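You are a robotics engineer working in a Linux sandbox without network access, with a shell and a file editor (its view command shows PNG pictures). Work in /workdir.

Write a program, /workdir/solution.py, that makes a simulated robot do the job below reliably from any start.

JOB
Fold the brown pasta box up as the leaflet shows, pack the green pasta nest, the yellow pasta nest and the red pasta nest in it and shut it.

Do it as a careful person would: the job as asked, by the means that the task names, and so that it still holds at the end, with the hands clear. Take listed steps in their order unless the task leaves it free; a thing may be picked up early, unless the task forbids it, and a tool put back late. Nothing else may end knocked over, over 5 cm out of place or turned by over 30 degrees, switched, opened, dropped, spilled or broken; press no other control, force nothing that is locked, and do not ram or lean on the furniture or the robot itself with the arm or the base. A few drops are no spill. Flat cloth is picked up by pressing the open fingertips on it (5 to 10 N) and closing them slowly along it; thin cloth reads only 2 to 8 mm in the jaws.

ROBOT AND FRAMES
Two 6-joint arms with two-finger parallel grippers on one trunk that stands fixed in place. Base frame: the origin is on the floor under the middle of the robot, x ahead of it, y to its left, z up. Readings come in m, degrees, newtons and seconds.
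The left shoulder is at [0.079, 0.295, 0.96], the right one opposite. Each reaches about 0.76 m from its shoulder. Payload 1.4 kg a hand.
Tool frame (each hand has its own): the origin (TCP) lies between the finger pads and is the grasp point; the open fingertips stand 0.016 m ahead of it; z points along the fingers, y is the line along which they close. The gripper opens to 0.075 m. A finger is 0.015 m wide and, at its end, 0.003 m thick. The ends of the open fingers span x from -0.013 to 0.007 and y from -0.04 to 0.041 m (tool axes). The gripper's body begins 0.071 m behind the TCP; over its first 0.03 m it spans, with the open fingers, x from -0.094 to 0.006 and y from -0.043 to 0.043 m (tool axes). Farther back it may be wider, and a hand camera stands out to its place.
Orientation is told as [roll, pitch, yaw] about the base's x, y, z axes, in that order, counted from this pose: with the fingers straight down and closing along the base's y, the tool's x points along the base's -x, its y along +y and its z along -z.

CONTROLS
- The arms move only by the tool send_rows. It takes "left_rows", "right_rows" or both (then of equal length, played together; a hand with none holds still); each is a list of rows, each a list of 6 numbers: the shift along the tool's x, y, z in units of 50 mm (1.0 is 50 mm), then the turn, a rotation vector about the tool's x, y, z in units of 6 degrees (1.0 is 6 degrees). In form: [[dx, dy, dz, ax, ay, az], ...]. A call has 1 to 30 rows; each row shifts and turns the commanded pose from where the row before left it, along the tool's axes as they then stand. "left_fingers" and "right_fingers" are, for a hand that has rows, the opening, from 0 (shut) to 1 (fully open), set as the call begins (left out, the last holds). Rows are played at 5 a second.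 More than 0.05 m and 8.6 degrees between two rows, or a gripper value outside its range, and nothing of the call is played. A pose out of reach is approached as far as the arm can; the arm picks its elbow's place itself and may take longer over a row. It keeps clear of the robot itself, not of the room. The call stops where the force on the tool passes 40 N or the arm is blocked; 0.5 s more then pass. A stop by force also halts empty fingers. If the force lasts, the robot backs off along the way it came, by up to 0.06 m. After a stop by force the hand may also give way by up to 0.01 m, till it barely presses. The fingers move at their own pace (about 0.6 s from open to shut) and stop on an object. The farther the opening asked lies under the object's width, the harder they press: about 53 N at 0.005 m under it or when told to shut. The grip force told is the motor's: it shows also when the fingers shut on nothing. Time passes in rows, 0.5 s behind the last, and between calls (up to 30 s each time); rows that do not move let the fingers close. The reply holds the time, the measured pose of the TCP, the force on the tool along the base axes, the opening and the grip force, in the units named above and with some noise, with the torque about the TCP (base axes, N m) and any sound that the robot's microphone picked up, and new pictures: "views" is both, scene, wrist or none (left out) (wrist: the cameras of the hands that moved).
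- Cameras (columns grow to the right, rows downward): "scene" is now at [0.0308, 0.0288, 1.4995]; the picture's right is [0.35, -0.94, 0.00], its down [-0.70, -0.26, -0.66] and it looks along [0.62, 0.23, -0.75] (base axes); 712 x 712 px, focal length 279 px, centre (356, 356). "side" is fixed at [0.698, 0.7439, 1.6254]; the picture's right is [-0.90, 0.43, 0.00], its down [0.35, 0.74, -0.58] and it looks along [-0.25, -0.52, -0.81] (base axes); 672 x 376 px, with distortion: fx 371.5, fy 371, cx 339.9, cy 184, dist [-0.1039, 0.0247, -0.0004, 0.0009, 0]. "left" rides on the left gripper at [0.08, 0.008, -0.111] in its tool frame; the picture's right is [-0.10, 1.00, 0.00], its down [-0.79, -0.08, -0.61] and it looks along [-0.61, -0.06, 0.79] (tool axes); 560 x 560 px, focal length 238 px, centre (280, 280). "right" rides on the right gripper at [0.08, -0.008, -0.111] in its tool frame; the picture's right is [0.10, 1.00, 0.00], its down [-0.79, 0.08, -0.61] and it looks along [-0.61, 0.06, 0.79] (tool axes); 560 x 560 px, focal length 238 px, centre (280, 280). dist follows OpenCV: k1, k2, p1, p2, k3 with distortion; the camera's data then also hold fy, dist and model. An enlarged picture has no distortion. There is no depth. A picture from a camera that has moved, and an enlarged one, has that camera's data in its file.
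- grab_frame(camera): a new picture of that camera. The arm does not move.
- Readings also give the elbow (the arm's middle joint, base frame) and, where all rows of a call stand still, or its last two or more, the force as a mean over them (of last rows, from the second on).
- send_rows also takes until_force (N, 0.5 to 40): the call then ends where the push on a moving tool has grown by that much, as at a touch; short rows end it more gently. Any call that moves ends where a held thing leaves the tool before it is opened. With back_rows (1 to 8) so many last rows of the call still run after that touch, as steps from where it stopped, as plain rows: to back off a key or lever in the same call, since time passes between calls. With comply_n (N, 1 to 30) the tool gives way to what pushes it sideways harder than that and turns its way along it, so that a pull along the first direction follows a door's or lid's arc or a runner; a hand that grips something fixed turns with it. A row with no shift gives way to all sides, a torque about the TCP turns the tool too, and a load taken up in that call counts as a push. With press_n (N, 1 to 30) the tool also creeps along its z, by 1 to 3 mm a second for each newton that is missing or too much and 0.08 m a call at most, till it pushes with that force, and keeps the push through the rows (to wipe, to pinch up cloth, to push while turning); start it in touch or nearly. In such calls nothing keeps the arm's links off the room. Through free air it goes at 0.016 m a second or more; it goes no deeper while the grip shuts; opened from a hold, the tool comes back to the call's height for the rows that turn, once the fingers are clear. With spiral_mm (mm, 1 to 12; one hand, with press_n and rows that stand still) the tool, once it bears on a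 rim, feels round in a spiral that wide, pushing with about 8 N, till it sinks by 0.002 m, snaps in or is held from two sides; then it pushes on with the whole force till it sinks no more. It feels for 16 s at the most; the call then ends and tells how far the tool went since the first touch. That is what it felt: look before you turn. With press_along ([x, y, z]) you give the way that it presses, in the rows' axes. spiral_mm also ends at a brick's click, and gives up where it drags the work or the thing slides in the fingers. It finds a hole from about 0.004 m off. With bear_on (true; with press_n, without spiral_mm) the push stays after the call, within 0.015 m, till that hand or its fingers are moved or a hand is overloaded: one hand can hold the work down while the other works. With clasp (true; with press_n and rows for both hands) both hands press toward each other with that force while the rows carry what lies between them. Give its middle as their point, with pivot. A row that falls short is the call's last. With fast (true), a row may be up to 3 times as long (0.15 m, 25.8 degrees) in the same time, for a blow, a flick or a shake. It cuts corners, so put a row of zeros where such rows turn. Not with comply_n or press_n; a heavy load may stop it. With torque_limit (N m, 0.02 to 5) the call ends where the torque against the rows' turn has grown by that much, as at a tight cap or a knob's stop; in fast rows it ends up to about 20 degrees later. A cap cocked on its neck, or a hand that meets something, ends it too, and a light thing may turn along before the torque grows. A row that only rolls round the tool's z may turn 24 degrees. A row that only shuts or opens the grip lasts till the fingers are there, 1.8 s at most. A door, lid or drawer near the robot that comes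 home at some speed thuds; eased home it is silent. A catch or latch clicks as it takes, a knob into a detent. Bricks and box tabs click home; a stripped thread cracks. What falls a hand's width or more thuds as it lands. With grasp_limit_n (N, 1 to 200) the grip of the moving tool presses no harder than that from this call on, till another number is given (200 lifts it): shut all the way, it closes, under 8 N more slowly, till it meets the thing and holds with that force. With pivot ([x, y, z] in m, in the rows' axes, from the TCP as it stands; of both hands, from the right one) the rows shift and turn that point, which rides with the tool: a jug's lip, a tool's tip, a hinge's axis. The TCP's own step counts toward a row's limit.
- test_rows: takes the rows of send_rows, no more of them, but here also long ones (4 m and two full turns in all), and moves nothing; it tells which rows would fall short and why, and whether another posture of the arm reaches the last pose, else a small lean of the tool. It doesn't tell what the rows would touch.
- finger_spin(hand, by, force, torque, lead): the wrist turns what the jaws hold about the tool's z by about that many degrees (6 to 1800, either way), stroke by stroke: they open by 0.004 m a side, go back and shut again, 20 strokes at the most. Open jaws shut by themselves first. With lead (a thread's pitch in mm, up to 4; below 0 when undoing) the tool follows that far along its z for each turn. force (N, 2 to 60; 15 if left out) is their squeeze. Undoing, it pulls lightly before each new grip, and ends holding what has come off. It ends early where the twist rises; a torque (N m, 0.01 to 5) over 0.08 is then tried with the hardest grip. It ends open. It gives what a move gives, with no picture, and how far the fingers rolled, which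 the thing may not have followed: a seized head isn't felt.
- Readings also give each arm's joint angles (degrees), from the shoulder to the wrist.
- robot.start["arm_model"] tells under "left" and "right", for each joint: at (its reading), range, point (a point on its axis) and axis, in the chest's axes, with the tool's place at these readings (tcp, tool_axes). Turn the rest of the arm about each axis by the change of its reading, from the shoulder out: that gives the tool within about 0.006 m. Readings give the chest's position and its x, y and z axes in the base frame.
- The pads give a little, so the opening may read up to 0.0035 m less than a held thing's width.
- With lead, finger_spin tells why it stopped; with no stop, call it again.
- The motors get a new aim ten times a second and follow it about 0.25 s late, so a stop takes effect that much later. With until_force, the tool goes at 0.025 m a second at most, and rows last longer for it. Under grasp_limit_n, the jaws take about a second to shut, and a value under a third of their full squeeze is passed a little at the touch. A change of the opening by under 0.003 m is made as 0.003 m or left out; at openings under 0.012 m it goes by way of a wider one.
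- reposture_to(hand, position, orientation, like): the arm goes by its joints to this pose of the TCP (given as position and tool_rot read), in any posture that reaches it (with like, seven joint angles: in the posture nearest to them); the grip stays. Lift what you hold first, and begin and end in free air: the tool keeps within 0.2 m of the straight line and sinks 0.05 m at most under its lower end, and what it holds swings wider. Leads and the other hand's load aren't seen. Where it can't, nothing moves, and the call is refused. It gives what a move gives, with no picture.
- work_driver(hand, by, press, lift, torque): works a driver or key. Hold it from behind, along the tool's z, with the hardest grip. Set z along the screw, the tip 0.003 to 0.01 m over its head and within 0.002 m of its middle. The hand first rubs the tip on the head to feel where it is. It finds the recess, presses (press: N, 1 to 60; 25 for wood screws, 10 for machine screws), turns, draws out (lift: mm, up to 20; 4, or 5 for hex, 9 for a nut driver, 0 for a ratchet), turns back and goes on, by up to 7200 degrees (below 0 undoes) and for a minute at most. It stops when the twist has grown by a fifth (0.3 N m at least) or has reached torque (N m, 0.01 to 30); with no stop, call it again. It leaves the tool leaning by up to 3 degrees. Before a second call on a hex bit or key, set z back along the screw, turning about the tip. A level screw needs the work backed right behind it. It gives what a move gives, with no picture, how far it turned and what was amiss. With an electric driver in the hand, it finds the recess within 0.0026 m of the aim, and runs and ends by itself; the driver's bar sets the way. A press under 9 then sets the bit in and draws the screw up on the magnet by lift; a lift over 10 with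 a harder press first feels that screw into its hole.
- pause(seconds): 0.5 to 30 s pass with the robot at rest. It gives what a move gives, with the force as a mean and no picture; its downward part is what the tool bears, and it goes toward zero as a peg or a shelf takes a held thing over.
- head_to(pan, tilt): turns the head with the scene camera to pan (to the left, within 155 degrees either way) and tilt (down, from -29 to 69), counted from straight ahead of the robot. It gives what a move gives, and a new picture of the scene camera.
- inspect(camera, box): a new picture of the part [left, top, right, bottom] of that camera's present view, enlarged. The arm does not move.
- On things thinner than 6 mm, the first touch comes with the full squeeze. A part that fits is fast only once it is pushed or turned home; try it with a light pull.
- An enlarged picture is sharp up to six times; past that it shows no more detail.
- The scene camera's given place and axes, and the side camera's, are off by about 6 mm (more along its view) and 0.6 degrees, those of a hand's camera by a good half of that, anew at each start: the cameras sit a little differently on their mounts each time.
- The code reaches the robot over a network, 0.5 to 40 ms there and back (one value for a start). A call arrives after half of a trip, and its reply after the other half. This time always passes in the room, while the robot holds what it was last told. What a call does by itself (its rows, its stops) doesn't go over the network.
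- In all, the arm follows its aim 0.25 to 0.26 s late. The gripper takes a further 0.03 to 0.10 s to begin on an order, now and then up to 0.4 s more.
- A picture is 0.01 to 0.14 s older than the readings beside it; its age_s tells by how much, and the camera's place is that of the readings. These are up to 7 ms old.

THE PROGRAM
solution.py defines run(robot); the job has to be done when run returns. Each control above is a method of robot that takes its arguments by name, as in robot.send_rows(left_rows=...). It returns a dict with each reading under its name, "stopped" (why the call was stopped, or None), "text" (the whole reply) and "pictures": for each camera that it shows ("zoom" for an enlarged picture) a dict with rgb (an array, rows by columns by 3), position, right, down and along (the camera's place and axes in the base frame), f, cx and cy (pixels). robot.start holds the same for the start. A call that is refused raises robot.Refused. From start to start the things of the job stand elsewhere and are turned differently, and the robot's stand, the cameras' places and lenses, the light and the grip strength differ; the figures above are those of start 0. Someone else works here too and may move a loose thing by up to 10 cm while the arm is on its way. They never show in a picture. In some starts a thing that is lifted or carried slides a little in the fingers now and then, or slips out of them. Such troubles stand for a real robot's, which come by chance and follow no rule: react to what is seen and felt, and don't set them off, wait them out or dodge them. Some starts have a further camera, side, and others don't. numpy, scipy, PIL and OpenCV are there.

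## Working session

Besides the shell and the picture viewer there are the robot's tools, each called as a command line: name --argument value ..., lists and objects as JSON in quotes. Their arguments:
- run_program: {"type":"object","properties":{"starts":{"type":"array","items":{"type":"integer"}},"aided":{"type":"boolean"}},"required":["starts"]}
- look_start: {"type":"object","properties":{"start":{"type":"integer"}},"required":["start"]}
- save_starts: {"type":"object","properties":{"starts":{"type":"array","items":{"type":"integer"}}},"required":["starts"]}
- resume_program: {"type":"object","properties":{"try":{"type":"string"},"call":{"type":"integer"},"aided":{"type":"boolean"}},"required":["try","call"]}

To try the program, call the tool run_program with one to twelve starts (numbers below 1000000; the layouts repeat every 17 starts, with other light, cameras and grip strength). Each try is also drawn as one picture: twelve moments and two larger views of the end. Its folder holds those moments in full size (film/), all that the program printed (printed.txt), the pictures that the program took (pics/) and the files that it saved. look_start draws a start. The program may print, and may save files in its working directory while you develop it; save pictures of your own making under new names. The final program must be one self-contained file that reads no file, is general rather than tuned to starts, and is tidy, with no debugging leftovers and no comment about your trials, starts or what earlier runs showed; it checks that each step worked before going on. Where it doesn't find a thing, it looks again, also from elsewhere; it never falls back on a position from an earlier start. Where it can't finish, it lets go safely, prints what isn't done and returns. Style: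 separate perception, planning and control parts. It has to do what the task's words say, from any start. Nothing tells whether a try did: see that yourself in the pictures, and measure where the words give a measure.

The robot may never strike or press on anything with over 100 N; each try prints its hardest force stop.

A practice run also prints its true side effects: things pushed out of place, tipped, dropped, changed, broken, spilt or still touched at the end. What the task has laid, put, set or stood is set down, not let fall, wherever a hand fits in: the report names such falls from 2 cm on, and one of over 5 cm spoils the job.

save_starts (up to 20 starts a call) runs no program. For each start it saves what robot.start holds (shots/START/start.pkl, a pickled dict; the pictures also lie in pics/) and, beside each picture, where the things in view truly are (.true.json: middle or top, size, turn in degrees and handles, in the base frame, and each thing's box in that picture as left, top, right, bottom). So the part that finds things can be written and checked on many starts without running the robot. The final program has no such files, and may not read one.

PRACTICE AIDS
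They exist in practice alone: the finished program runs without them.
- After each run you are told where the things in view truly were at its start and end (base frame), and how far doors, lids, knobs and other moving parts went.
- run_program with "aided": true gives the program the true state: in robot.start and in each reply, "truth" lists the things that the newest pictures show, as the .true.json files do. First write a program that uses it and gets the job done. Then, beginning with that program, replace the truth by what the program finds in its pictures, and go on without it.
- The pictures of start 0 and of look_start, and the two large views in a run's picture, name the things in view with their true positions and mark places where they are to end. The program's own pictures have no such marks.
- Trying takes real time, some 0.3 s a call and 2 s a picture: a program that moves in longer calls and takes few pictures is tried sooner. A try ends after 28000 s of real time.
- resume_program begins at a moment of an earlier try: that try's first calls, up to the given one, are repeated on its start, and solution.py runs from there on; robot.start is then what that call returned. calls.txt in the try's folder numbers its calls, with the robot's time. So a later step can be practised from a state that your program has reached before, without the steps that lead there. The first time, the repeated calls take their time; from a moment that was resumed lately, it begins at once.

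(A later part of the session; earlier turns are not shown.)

```bash
cd /workdir; cat src/h_hands.py
```

```text
# ======================================================================================
# Control: the strokes
# ======================================================================================

class Hands(Rig):
    """Makes the planned strokes, and the free moves between them, round the box as it is thought to be."""

    def __init__(self, robot):
        super().__init__(robot)
        self.planner = self.box = None
        self.sink = None

    # Free moves

    def go(self, paths, pace=STEADY, gaps=None, **options):
        if not self.play(paths, pace, gaps, **options):
            raise Mishap(self.reply['stopped'] or 'a pose is out of reach')

    def jaws(self, hand, gap, force=200, rest=2):
        self.play({hand: self.aims[hand]}, gaps={hand: gap}, rest=rest, grasp_limit_n=force)

    def shift(self, hand, by, pace=STEADY):
        """Takes the load off the hand and moves it straight on."""
        arm, q = self.arms[hand], self.joints(hand)
        self.go({hand: arm.aim(np.array([q, arm.solve(pose(by) @ arm.tool(q))]))}, pace)

    def way(self, hand, goal, gap, beside):
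        way = self.planner.route(hand, self.joints(hand), goal, max(gap, self.gap(hand)), self.box, beside)
        if way is None:
            raise Mishap(f'the {hand} hand finds no way')
        return way

    def travel(self, hand, goal, gap):
        way = self.way(hand, goal, gap, self.outline(other(hand)))
        self.go({hand: self.arms[hand].aim(way[1:])}, FAST, {hand: gap}, grasp_limit_n=200)

    def approach(self, stroke, by, gap=None):
        self.travel(stroke.hand, stroke.arm.solve(pose(by) @ stroke.tools[0]), gap or stroke.gap)

    def park(self, posture=Arm.WATCH):
        """Takes both arms out of the head's view, at the same time if they keep well apart."""
        away = [hand for hand in HANDS if np.abs(self.joints(hand) - posture).max() > 0.05]
        away.sort(key=lambda hand: -self.tool(hand)[2, 3])
        ways, shares = {}, np.linspace(0, 1, 25)
        for hand in away:
            beside = self.arms[other(hand)].outline(posture, FULL_GAP) if ways else self.outline(other(hand))
            ways[hand] = self.way(hand, posture, 0, beside)
        swept = [self.arms[hand].outline(resample(shares, np.linspace(0, 1, len(way)), way), FULL_GAP) for hand, way in ways.items()]
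        together = len(swept) == 2 and min(map(apart, *swept)) > 15
        for hands in [away] if together else [[hand] for hand in away]:
            self.go({hand: self.arms[hand].aim(ways[hand][1:]) for hand in hands}, FAST)
        self.resync()

    def withdraw(self):
        """Lets go of the card and lifts both hands off it, whatever they were at."""
        for hand in HANDS:
            arm, tool = self.arms[hand], self.tool(hand)
            if place(tool, TIP * Z)[2] < self.planner.table.height + 150:
                if 1.5 < self.gap(hand) < 60:
                    self.jaws(hand, self.gap(hand) + 12)
                self.play({hand: arm.aim(np.array([arm.solve(pose(by) @ tool) for by in (4 * Z, 25 * Z - 30 * tool[:3, 2])]))})

    def retreat(self):
        """Gets the hands away from a stroke that has gone wrong, and parks them."""
        for _ in range(3):
            self.withdraw()
            with contextlib.suppress(Mishap):
                return self.park()
            self.resync()
        raise Trouble('the arms find no way out')

    # Strokes of one hand while the other holds the box

    def perform(self, plan, **looks):
        """Makes the strokes of a plan. Of the looks, check is called just before the first touch."""
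        getattr(self, '_' + plan[0].manner)(*plan, **looks)

    def _hold(self, hold, *works, check):
        box, self.sink = self.box, None
        self.approach(hold, 10 * Z)
        check()
        self.go({hold.hand: np.vstack([hold.aims(0), hold.aims()[-1]])}, 6)
        for work in works:
            self.box = work.boxes[0]
            getattr(self, '_' + work.manner)(work, hold)
            self.box, box = self.box.folded(work.after), box.folded(work.after)
        self.go({hold.hand: np.vstack([hold.aims(0)[-1], hold.aims(0, 12 * Z)[::-1]])})
        self.box = box

    def along(self, work, hold, steps, pace, load=1.0, shift=(0, 0, 0)):
        """Plays steps of a stroke, while the holding hand leans against its push."""
        steps = list(steps)
        against = COUNTER * load * work.forces[steps]
        self.go({work.hand: work.aims(load, shift + (self.sink or -1) * Z)[steps],
                 hold.hand: hold.arm.aim(hold.joints[[-1] * len(steps)], hold.forces[-1] + against, hold.spot)}, pace)

    def height(self, tool):
        """How far the shut fingertips stand above the table."""
        return place(tool, CORNERS)[:, 2].min() - self.box.frame[2, 3]

    def feel_table(self, work):
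        """Sets the fingertips down before a stroke's start, and notes how much lower than thought they have to go."""
        down = self.height(work.tools[0]) * Z
        self.approach(work, 12 * work.entry + 12 * Z - down)
        self.go({work.hand: work.arm.aim(work.arm.solve(pose(11 * work.entry - down) @ work.tools[0]), -9 * Z, work.spot)}, SLOW)
        self.sink = np.clip(self.height(self.tool(work.hand)), -7, 5)

    def _lift(self, work, hold):
        """Sets the fingertips on the table, against the panel's edge, and lifts that by friction. Tells whether they held."""
        hand, arm, out, last = work.hand, work.arm, work.entry, len(work.tools) - 1
        self.feel_table(work)
        self.go({hand: arm.aim(arm.solve(pose(self.sink * Z) @ work.tools[0]), -4 * Z - 8 * out, work.spot)}, SLOW)
        self.along(work, hold, [0], 8)
        start = place(self.tool(hand), work.spot)
        self.along(work, hold, range(1, last + 1), 6)
        short = work.points[-1] - work.points[0] - place(self.tool(hand), work.spot) + start
        held = short @ out < 15 or self.push(hand, work.spot) @ out < work.forces[-1] @ out / 2
        if held and short[2] > 3:
            self.along(work, hold, [last], SLOW, 1, min(short[2], 10) * Z)
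        self.along(work, hold, [last], STEADY, 0, 12 * out)
        return held

    def _nudge(self, work, hold):
        """Each lift that slips off leaves the edge a little higher, and the next one has a better hold."""
        if not any(self._lift(work, hold) for _ in range(4)):
            raise Mishap('the fingers slip off the edge')

    def _push(self, work, hold, dwell=0):
        count = len(work.tools)
        if self.sink is None and self.height(work.tools[0]) < 7:
            self.feel_table(work)
        self.approach(work, 12 * work.entry + ((self.sink or -1) + 3) * Z)
        self.along(work, hold, [0], 6, 0, 6 * work.entry)
        self.along(work, hold, range(count), 9 if dwell else 7)
        if dwell:
            self.wait(dwell)
        steps = np.arange(count - 2, count // 3 - 1, -1)
        self.along(work, hold, steps, 14, 0, np.linspace(12, 0, count)[:, None] * work.entry)

    def _set(self, work, hold):
        self._push(work, hold, 4)

    def _hoist(self, work, hold):
        hand, count = work.hand, len(work.tools)
        self.approach(work, -32 * work.tools[0, :3, 2])
        self.along(work, hold, [0], STEADY)
        self.jaws(hand, 0, 20, 5)
        self.along(work, hold, range(1, count), 7)
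        self.wait(3)
        self.along(work, hold, range(count - 2, count // 2 - 1, -1), 9, 0)
        self.jaws(hand, work.gap)
        self.shift(hand, -35 * work.tools[count // 2, :3, 2])

    def _lay(self, work, hold):
        self.approach(work, 12 * Z)
        self.go({work.hand: work.aims()})
        self.wait(4)
        self.go({work.hand: work.aims(0, 8 * Z)[:1:-1]})

    def _roll(self, work, hold):
        """Rolls the inner wall over the ears, easing off where it sticks so that they slip back."""
        def gives(step):
            self.along(work, hold, [step], 6)
            return self.push(work.hand, work.spot)[2] > -13

        self.approach(work, 10 * work.entry + 5 * Z)
        self.along(work, hold, range(4), 6)
        for _ in range(10):
            if all(map(gives, range(4, len(work.tools)))):
                return self.clamp(work, hold)
            self.along(work, hold, [3], 6, 0)
        self.along(work, hold, [2, 1, 0], STEADY, 0, 5 * Z)
        raise Mishap('the inner wall sticks')

    def _squeeze(self, work, hold):
        self.approach(work, 45 * Z)
        self.along(work, hold, [0], 8, 0)
        self.clamp(work, hold)

    def clamp(self, work, hold):
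        """Squeezes the inner wall against the front wall, and wipes it down so that its tabs enter their slots.

        The tabs drag on the base, and go on a little with each new squeeze.
        """
        def aim(point, push=0):
            return arm.aim(arm.solve(held_at(point, work.tools[-1, :3, :3], lowest)), -push * Z, lowest)

        def grip(aims, gap, force):
            for _ in range(4):
                if self.play({hand: aims, hold.hand: hold.aims()[-1]}, SLOW, {hand: gap}, rest=3, grasp_limit_n=force):
                    return self.gap(hand)
                if 'left the tool' not in self.reply['text']:
                    break
            raise Mishap('the fingers are blocked')

        hand, arm, frame, lowest = work.hand, work.arm, self.box.frame, work.spot * [1, 0, 1]
        foot = place(frame, (place(inverse(frame), work.points[-1])[0], -66, CARD))
        grip(self.aims[hand], 28, 200)
        grip(aim(foot, 5), 28, 200)
        foot = np.r_[(foot - 5 * frame[:3, 1])[:2], place(self.tool(hand), lowest)[2]]
        for _ in range(8):
            thickness = grip(aim(foot + 7 * Z), 0, 200)
            grip(aim(foot + 7 * Z), 0, 9)
            if thickness < 10.5:
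                foot[:2] = place(self.tool(hand), lowest)[:2]
                grip(aim(foot, 18), 0, 9)
                grip(aim(foot + Z), 0, 3)
                break
        self.jaws(hand, 44)
        self.go({hand: aim(foot + (WALL + 14) * Z)})
        if thickness < 10.5:
            self.jaws(hand, 0)
            for push in (7, 18, 27):
                if self.clicks >= 2 or not self.play({hand: aim(foot + (WALL + 1) * Z, push)}, SLOW, rest=2):
                    break
        self.shift(hand, 30 * Z)

    # Strokes of one hand alone

    def _slide(self, stroke, check):
        self.approach(stroke, 30 * Z)
        check()
        self.go({stroke.hand: np.vstack([stroke.aims(0)[0], stroke.aims()])}, 8)
        self.shift(stroke.hand, 14 * Z)
        self.box = stroke.boxes[-1]

    def _lug(self, stroke, check):
        hand = stroke.hand
        self.approach(stroke, -35 * stroke.tools[0, :3, 2])
        check()
        self.go({hand: stroke.aims()[0]})
        self.jaws(hand, 0, 12, 5)
        self.go({hand: stroke.aims()})
        self.box = stroke.boxes[-1].folded(stroke.after)
        self.jaws(hand, stroke.gap)
        self.shift(hand, -40 * stroke.tools[-1, :3, 2])

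    def _carry(self, stroke, check):
        hand, aims = stroke.hand, stroke.aims()
        self.approach(stroke, 40 * Z, FULL_GAP)
        check()
        self.go({hand: aims[[1, 0]]}, 8)
        self.jaws(hand, 0, 6, 8)
        if not self.holds_nest(hand):
            self.jaws(hand, FULL_GAP)
            raise Mishap('the fingers have missed the nest')
        if self.play({hand: aims[1:-1]}, 16):
            self.set_down(stroke, stroke.tools[-1])
        elif self.holds_nest(hand):
            self.go({hand: aims[1]})
            self.set_down(stroke, stroke.tools[0])

    def holds_nest(self, hand):
        return abs(self.gap(hand) - 2 * NEST_RADIUS) < 12

    def set_down(self, stroke, tool):
        hand, arm = stroke.hand, stroke.arm
        above, low, down = arm.solve(pose(np.outer((45, 8, 0), Z)) @ tool)
        self.play({hand: np.array([arm.aim(low), arm.aim(down, -1.5 * Z, stroke.spot)])}, 6)
        self.jaws(hand, stroke.gap, rest=3)
        self.go({hand: arm.aim(np.array([low, above]))})

    # A stroke of both hands

    def lay_over(self, push, back):
        """Brings the lid ajar, while the other hand backs the box. It gives up before a jam can shove the box away."""
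        for step in range(8):
            self.go({push.hand: push.aims()[step], back.hand: back.aims(0, extra=0.85 * COUNTER * push.forces[step])[0]}, 10)
            if self.push(push.hand, push.spot) @ unit(push.entry + Z) < -15:
                self.go({push.hand: push.aims(0)[step::-1], back.hand: back.aims(0)[0]})
                raise Mishap('the wings are caught on the ears')

    def _shut(self, push, back, tuck, check, gauge):
        """One hand lays the lid over and holds it ajar, while the other tucks the flap in. Then it presses the lid home.

        The gauge tells how much too low the flap's edge hangs, as the tucking hand sees it.
        Where the flap comes down on the wall top, the lid is eased and the flap is pushed deeper.
        """
        def both(step, pushed, deeper=0):
            goal = -deeper * tuck.entry
            self.go({tuck.hand: tuck.aims(1, goal + lag)[step], push.hand: push.aims(1, level, -0.7 * tuck.forces[step])[pushed]}, 6)
            lag[:] = np.clip(lag + 0.7 * (tuck.points[step] + goal - place(self.tool(tuck.hand), tuck.spot)), -10, 10)

        self.approach(back, 12 * back.entry)
        check()
        self.go({back.hand: back.aims(0)[0]}, SLOW)
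        self.approach(push, 10 * push.entry - 5 * Z)
        self.lay_over(push, back)
        self.box = tuck.boxes[0]
        self.approach(tuck, 18 * tuck.entry)
        level, lag = 0.45 * gauge(tuck.hand) * Z, np.zeros(3)
        self.go({push.hand: push.aims(1, level)[7]}, SLOW)
        for step, pushed in enumerate((7, 7, 7, 7, 8, 9)):
            both(step, pushed)
        for deeper in (0, 5, 10):
            for pushed in (10, 10, 11, 12):
                both(6, pushed, deeper)
            if place(self.tool(push.hand), push.spot)[2] < push.points[12, 2] + level[2]:
                break
        self.shift(tuck.hand, 30 * tuck.entry + 5 * Z)
        self.go({push.hand: push.aims()[13:]}, SLOW)
        self.go({push.hand: push.arm.aim(push.joints[-1], -18 * Z, push.spot)}, SLOW, rest=15)
        self.shift(push.hand, 60 * Z + 30 * push.entry)
        self.box = self.box.folded(push.after)
```

```bash
cd /workdir; cat src/f_steps.py
```

```text
# ======================================================================================
# Planning: the steps of the leaflet
# ======================================================================================
# Each function gives the ways to hold the box, then the ways to make each stroke that is still needed.
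# A flat panel is first nudged up by friction on its edge. Then its crease is broken, and at last set by folding it
# far past its place, for it keeps only a little over half of its fold.

SIDES = ['left side', 'right side']
FRONT = ['front wall', 'wall top', 'inner wall']
LID = ['back wall', 'lid', 'flap']
LOCKED = dict.fromkeys(SIDES + ['left front ear', 'right front ear'], 89) | dict(zip(FRONT, (90, 81, 98)))
KEPT = 0.58
AJAR = 58
NUDGE_LEANS = {-14: 0, -10: 0.3, -5: 2.5}
BREAK_LEANS = {0: 0.4, 8: 0.1, 16: 0}
SET_LEANS = {0: 0.1, 8: 0, 16: 0}
NEST_PLACES = [(-46, -18), (46, -18), (0, 37)]


def bent(box, names, rows):
    return [box.folded(dict(zip(names, row))) for row in np.reshape(rows, (len(rows), -1))]


def edge_points(name, spread):
    panel = PANELS[name]
    edge = panel.crease + panel.outward * panel.length
    return [(*(edge + panel.axis * along)[:2], abs(along) / 120) for along in (-spread, 0, spread)]


def stiff_crease_strokes(box, name, top, depth):
    """The strokes that fold a side or a wing to top."""
    now, lever, points, touched = box.angles[name], PANELS[name].length - 1, edge_points(name, 22), family(name)
    strokes = []
    if now < 10:
        angles = np.array([0, 0, 4, 8, 13, 18, 24, 30])
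        lifts = np.r_[-6, (40 + 9 * angles[1:]) / lever]
        strokes.append(pushing(bent(box, [name], angles), name, points, 0, lifts, 17, NUDGE_LEANS, touched).meant('nudge', {name: 11}))
    if now < 33:
        angles = np.r_[max(now, 9), np.linspace(max(now, 9), 76, 7)]
        lifts = np.interp(angles - angles[0], [0, 19, 53, 67], [0, 390, 390, 280]) / lever
        inward = np.r_[0, np.interp(angles[1:], [10, 50, 76], [9.5, 6.5, 4])]
        strokes.append(pushing(bent(box, [name], angles), name, points, 5.5, lifts, inward, BREAK_LEANS, touched).meant('push', {name: 42}))
    angles = np.linspace(max(now, 42) - 7, top, 8)
    lifts = np.interp(angles - angles[0], [15, 55, 105], [0, 130, 200]) / (lever - depth)
    last = pushing(bent(box, [name], angles), name, points, depth, lifts, 0, SET_LEANS, touched)
    return strokes + [last.meant('set', {name: max(now, KEPT * top - 2)})]


def weak_crease_strokes(box, name, points, top):
    """A nudge for the wall top or the flap, and a push that folds it to top, by the far edge of what hangs on it."""
    touched, now = family(name), max(box.angles[name], 11)
    nudge = pushing(bent(box, [name], [0, 0, 4, 9, 17, 27, 38, 49]), touched[-1], points, 0, [-6, 1, 1.2, 1.6, 2.5, 3.6, 4.5, 4.8],
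                    [14, 14, 14, 14, 14, 13, 11, 9], NUDGE_LEANS, touched)
    push = pushing(bent(box, [name], np.r_[now, np.linspace(now, top, 7)]), touched[-1], points, 7, [0, 0, 2, 4, 4.5, 4, 3, 2.5],
                   [0, 4, 4, 3, 2, 0, 0, 0], BREAK_LEANS, touched)
    return nudge.meant('nudge', {name: 18}), push.meant('push', {name: 52})


def laying_hold(box, chain, name, top, spots, force):
    """Ways to lay a chain of panels flat, and hold it there while the named crease is folded to top."""
    boxes = bent(box, chain, np.outer([1, 0.5, 0], [box.angles[each] for each in chain]))
    return pressing(boxes + [boxes[-1].folded({name: top})], chain[-1], spots, -force * Z)


def side_ways(box, name, top):
    way = PANELS[name].outward[0]
    spots = [(-way * x, y, abs(x - 10) / 150) for x in (-10, 20, 50) for y in (-45, 0, 45)]
    return pressing(bent(box, [name], [0, top]), 'base', spots, -20 * Z), *stiff_crease_strokes(box, name, top, 15)


def ear_ways(box, name, top):
    now, panel = box.angles[name], PANELS[name]
    way, end = np.sign(panel.crease[:2])
    upright, point = box.folded({panel.parent: 88}), (way * 100, end * 115)
    spots = [(x, y, 0) for x in (-45, 0, 45) for y in (-40, 0, 40)] + [(x, -end * y, 0.1) for x in (-45, 0, 45) for y in (110, 160)]
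    strokes = []
    if now < 33:
        angles = np.r_[-22, np.linspace(0, 80, 7)]
        forces, slack = np.interp(angles, [0, 25, 60, 80], [0, 3, 3, 1]), np.interp(angles, [-22, 0, 40], [14, 9, 5])
        strokes.append(sweeping(bent(upright, [name], angles), name, point, 16, forces, slack).meant('push', {name: 40}))
    angles = np.linspace(max(now, 40) - 18, top, 10)
    forces = np.interp(angles - angles[0], [18, 53, 133], [0, 1, 2.5])
    strokes.append(sweeping(bent(upright, [name], angles), name, point, 19, forces, 10).meant('set', {name: KEPT * top}))
    return pressing(bent(box, [name], [0, top]), 'base', spots, -12 * Z), *strokes


def top_ways(box):
    """The crease under the wall top is broken while the front wall is held flat, for the ears would give way to its stiffness."""
    flat = box.folded({'front wall': 0, 'wall top': box.angles['wall top'] + box.angles['inner wall'], 'inner wall': 0})
    nudge, push = weak_crease_strokes(flat, 'wall top', [(x, -181, 0.1) for x in (-48, 48)] + edge_points('inner wall', 18), 110)
    spots = [(x, y, (y + 96) / 60) for x in (-70, -14, 0, 14, 70) for y in (-87, -96)]
    return laying_hold(box, FRONT[:1], 'wall top', 110, spots, 19), *([nudge] if flat.angles['wall top'] < 4 else []), push


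def front_ways(box):
    """The front wall is raised by the inner wall, which is held by its faces."""
    wall, top, inner = (box.angles[name] for name in FRONT)
    walls, slopes = np.linspace(wall, 88, 8), np.linspace(np.clip(wall + top + inner, 68, 100), 124, 8)
    boxes = bent(box, FRONT[:2], np.c_[walls, slopes - walls - inner])
    forces = np.array([shape.panel('front wall')[:3, 2] for shape in boxes]) * np.c_[[0, 3, 4.5, 4.5, 4.5, 4, 3, 2]]
    spots = [(x, y, abs(x) / 150 + max(y - 50, 0) / 150) for x in (-60, -30, 0, 30, 60) for y in (30, 50, 68)]
    hoist = pinching(boxes, 'inner wall', CARD, 70, forces).meant('hoist', {'front wall': 46})
    return pressing(bent(box, FRONT[:1], [0, 90]), 'base', spots, -16 * Z), hoist


def prop_ways(box, name):
    """A side that has sagged as its ears were folded is stood upright again."""
    return None, lugging([box], name, CARD)


def roll_ways(box):
    """The inner wall is rolled over the ears, unless it hangs down inside already, and is squeezed home.

    The finger begins near the wall top, where it raises the front wall, and then wipes along toward the inner wall's edge.
    """
    wall, top, inner = (box.angles[name] for name in FRONT)
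    leaning = 4 * (wall + top + inner > 130)
    # front wall, wall top, inner wall, where on that the fingertip lies, and its force
    rows = np.array([(wall, top, inner, -140, leaning), ((wall + 86) / 2, top + 6, inner, -140, leaning),
                     (86, min(top + 16, 82 - inner), inner, -145, leaning), (87, 82 - inner, inner, -163, leaning),
                     (88, 80, 14, -165, 3), (88, 80, 24, -166, 5), (88, 80, 34, -167, 6), (88, 80, 45, -167, 6), (88, 80, 56, -167, 5)])
    manner, rows = ('squeeze', rows[-1:]) if wall + top + inner > 235 else ('roll', rows)
    boxes = bent(box, FRONT, rows[:, :3])
    path = np.array([place(shape.panel('inner wall'), (0, point, -1)) for shape, point in zip(boxes, rows[:, 3])])
    path[0] -= 38 * max(cosd(wall + top + inner), 0) * box.frame[:3, 1]
    roll = rolling(boxes, path, -np.outer(rows[:, 4], Z), 62, FRONT)
    spots = [(x, y, abs(x) / 150) for x in (-30, 0, 30) for y in (50, 100, 140)]
    return pressing(bent(box, FRONT, [(50, 0, 0), (90, 90, 0)]), 'base', spots, -14 * Z), roll.meant(manner, LOCKED)


def wing_ways(box, name, top):
    way = PANELS[name].outward[0]
    spots = [(-way * x, y, abs(x - 10) / 150) for x in (-10, 20, 50) for y in (160, 195, 230)]
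    return laying_hold(box, LID[:2], name, top, spots, 20), *stiff_crease_strokes(box.folded({'back wall': 0, 'lid': 0}), name, top, 10)


def flap_ways(box, top):
    """The flap is nudged if it is flat, and else folded to top."""
    nudge, push = weak_crease_strokes(box.folded({'back wall': 0, 'lid': 0}), 'flap', edge_points('flap', 35), top)
    spots = [(x, y, abs(x) / 150 + (205 - y) / 200) for x in (-35, 0, 35) for y in (160, 180, 205)]
    return laying_hold(box, LID[:2], 'flap', 100, spots, 18), nudge if box.angles['flap'] < 11 else push


def base_hold(box):
    spots = [(x, y, abs(x) / 150) for x in (-60, -30, 0, 30, 60) for y in (-40, -25)]
    return pressing([box, box.folded({'back wall': 88, 'lid': 27})], 'base', spots, -16 * Z)


def back_ways(box, manner):
    """The back wall is raised, with the lid, by a finger under the flap's edge."""
    wall, lid, flap = (box.angles[name] for name in LID)
    # back wall, lid, how much more the flap bends, and the fingers' lean
    if flap < 35:
        rows = [(5, 3, 2, 33), (11, 8, 4, 37), (19, 15, 6, 40), (28, 24, 8, 41), (38, 32, 8, 41), (50, 32, 8, 40), (62, 30, 8, 38),
                (75, 28, 8, 35), (88, 26, 8, 32)]
    else:
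        rows = [(12, 4, 5, 36), (24, 6, 5, 41), (36, 8, 5, 41), (48, 10, 5, 41), (59, 12, 5, 40), (70, 14, 5, 38), (80, 17, 5, 35),
                (90, 22, 5, 32)]
    rows = np.array([(wall, lid, 0, 30)] + [row for row in rows if row[0] + row[1] > wall + lid + 5]) + [0, 0, flap, 0]
    boxes, path, forces = bent(box, LID, rows[:, :3]), [], []
    for shape, lean in zip(boxes, rows[:, 3]):
        frame, fingers = inverse(box.frame) @ shape.panel('flap'), np.array([0, -sind(lean), -cosd(lean)])
        path.append((place(frame, (0, 308.5, 0)) + 9 * (fingers if fingers @ frame[:3, 2] < 0 else -frame[:3, 1]))[1:])
        forces.append(0.6 * unit([-path[-1][1], path[-1][0] - 76.5]))
    forces = np.array(forces)
    forces[:3, 0] -= np.array([1, 0.8, 0.4]) * (2.5 if flap < 35 else 1)
    lift = tracing(boxes, path, rows[:, 3], forces, -1, family('back wall'), (-30, 0, 30))
    return base_hold(box), lift.meant(manner, zip(LID, (40, 6)))


def lay_ways(box):
    spots = [(x, y, abs(x) / 100 + (y - 170) / 200) for x in (-30, 0, 30) for y in (170, 190, 220)]
    shapes = np.outer(np.linspace(1, 0, 5), [box.angles[name] for name in LID[:2]])
    return base_hold(box), pressing(bent(box, LID[:2], shapes), 'lid', spots, -4 * Z).meant('lay', zip(LID, (3, 3)))


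def free_places(box):
    """The nests' places that are not taken, shifted away from nests that stand too near."""
    spots = np.transpose(grid(range(-52, 53, 2), range(-30, 42)))
    room = cdist(spots, [*box.nests.values(), (0, 999)]).min(1) - 2 * NEST_RADIUS
    for wanted in NEST_PLACES:
        away = np.linalg.norm(spots - wanted, axis=1)
        best = np.argmin(away + 3 * np.maximum(13 - room, 0) + 999 * (away > 25))
        if room[best] > 2:
            yield place(box.frame, (*spots[best], CARD))


def packing_ways(box, foot):
    """The free place that is farthest from the robot is filled first, so that the hand need not reach over a nest."""
    free = list(free_places(box))
    if not free:
        raise Trouble('no place is left in the box')
    ends = [(*end, 1.2 * rank) for rank, end in enumerate(sorted(free, key=lambda end: -np.hypot(*end[:2])))]
    return None, carrying(box, foot, ends).meant('carry')


def fetching_ways(box, foot, depots):
    """A nest that is too remote to be gripped well is drawn nearer."""
    return None, dragging(box, foot, depots(foot, box) or [(*foot - X, np.inf)]).meant('slide')


def flap_edge(box):
    return place(box.panel('flap'), (0, 308.5, 0))


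def on_lid(wall, lid, along, force, lean):
    """A step of the lid's push: its shape, the leading fingertip's place and force (y, z), and the fingers' lean."""
    frame = Box(np.eye(4)).folded({'back wall': wall, 'lid': lid}).panel('lid')
    return wall, lid, *place(frame, (PANELS['lid'].crease[1] + along) * Y)[1:], *force * frame[1:3, 2], lean


def on_wall(wall, lid, force):
    """A step in which the trailing fingertip pushes the back wall, and the leading one keeps off the lid."""
    frame, lean = Box(np.eye(4)).folded({'back wall': wall}).panel('back wall'), min(137 - wall, 80)
    return wall, lid, *(place(frame, 118 * Y)[1:] + (FULL_GAP + 2) * np.array([-cosd(lean), sind(lean)])), *force * frame[1:3, 2], lean


def lid_push(box):
    """The leading finger of the open hand lays the lid over, and the other one comes to stand behind the back wall.

    A lid that is folded already would jam its wings on the ears, unless that other finger stands the wall up first.
    """
    wall, lid, flap = (box.angles[name] for name in LID)
    closing = [on_lid(90, *row) for row in ((AJAR, 65, 4.5, 38), (60, 65, 5, 37), (64, 64, 5.5, 36), (68, 62, 6, 35), (74, 61, 11, 35),
                                            (80, 60, 16, 34), (86, 60, 12, 31), (90, 60, 10, 28))]
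    if wall + lid > 150:
        rows = [on_lid(86, 68, 62, 0, 38)] * 7 + closing[3:4] * 3 + closing[3:]
    elif lid > 28:
        first = on_lid(wall - 2, lid - 4, 70, 0, 80)
        rows = [first] + [on_wall(angle, lid, min((angle - 48) / 7, 5)) for angle in np.linspace(max(wall + 5, 57), 90, 6)] + closing
    else:
        rows = [on_lid(*row) for row in ((wall - 4, lid - 3, 100, 0, 50), (56, 8, 90, 1, 46), (70, 10, 80, 1.5, 42), (82, 13, 72, 2, 40),
                                         (90, 20, 68, 3, 38), (90, 34, 66, 4, 38), (90, 46, 66, 5, 38))] + closing
    rows = np.array(rows)
    boxes = [shape.folded({'flap': max(flap, 100 * (shape.angles['lid'] > 62))}) for shape in bent(box, LID[:2], rows[:, :2])]
    push = tracing(boxes, rows[:, 2:4], rows[:, 6], rows[:, 4:6], -1, family('back wall'), spins=(-90, 90))
    leading = np.sign(push.tools[:, 0, :3, 1] @ -box.frame[:3, 1])[:, None] * FULL_GAP / 2 * Y
    push.tools, push.spots, push.gap = push.tools @ pose(-leading)[:, None], push.spots + leading, FULL_GAP
    return push.meant('shut', zip(LID, (90, 90, 85)))


def shutting_ways(box):
    """One hand lays the lid over. The other backs the front wall, and then tucks the flap in behind it."""
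    back = tracing(bent(box, LID[:2], [(90, 30), (90, 45), (90, AJAR)]), [(-79, 35)] * 3, [0] * 3, [(3, 0)] * 3, 1, FRONT,
                   extras={8: 0.2, 16: 0.1, 24: 0, 32: 0, 40: 0.1}, spins=range(-135, 136, 45))
    flap = box.angles['flap']
    rows = np.array([(AJAR, flap, 0), (AJAR, max(flap, 66), 1), (AJAR, max(flap, 80), 2), (AJAR, 94, 3.5), (60, 103, 4.5), (64, 108, 5),
                     (68, 110, 5.5)])
    boxes = bent(box.folded({'back wall': 90}), LID[1:], rows[:, :2])
    path = np.maximum(place(inverse(box.frame), np.array([flap_edge(shape) for shape in boxes]))[:, 1:] - [0, 12], [-np.inf, WALL + 8])
    tuck = tracing(boxes, path, [0] * len(rows), rows[:, 2:] * [1, 0], 1, FRONT + LID, extras={0: 0, 5: 0.05, 10: 0.4},
                   spins=(-100, -90, -80, 80, 90, 100))
    return lid_push(box), back, tuck


def handles(box):
    """The standing walls by which the box can be held, and how thick they are."""
    return {name: CARD for name in SIDES if box.angles[name] > 60} | ({'front wall': 9.2} if box.angles['inner wall'] > 75 else {})


def moving_ways(boxes):
    """Ways to bring the box along a path: by a standing wall, or else with a finger on the blank."""
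    spots = [(x, y, np.hypot(x, y - 50) / 100) for x in (-30, 0, 30) for y in (20, 50, 80)]
    force = -6 * Z + 3.5 * unit(boxes[-1].frame[:3, 3] - boxes[0].frame[:3, 3])
    return [lugging(boxes, *wall) for wall in handles(boxes[0]).items()] or [pressing(boxes, 'base', spots, force).meant('slide')]
```

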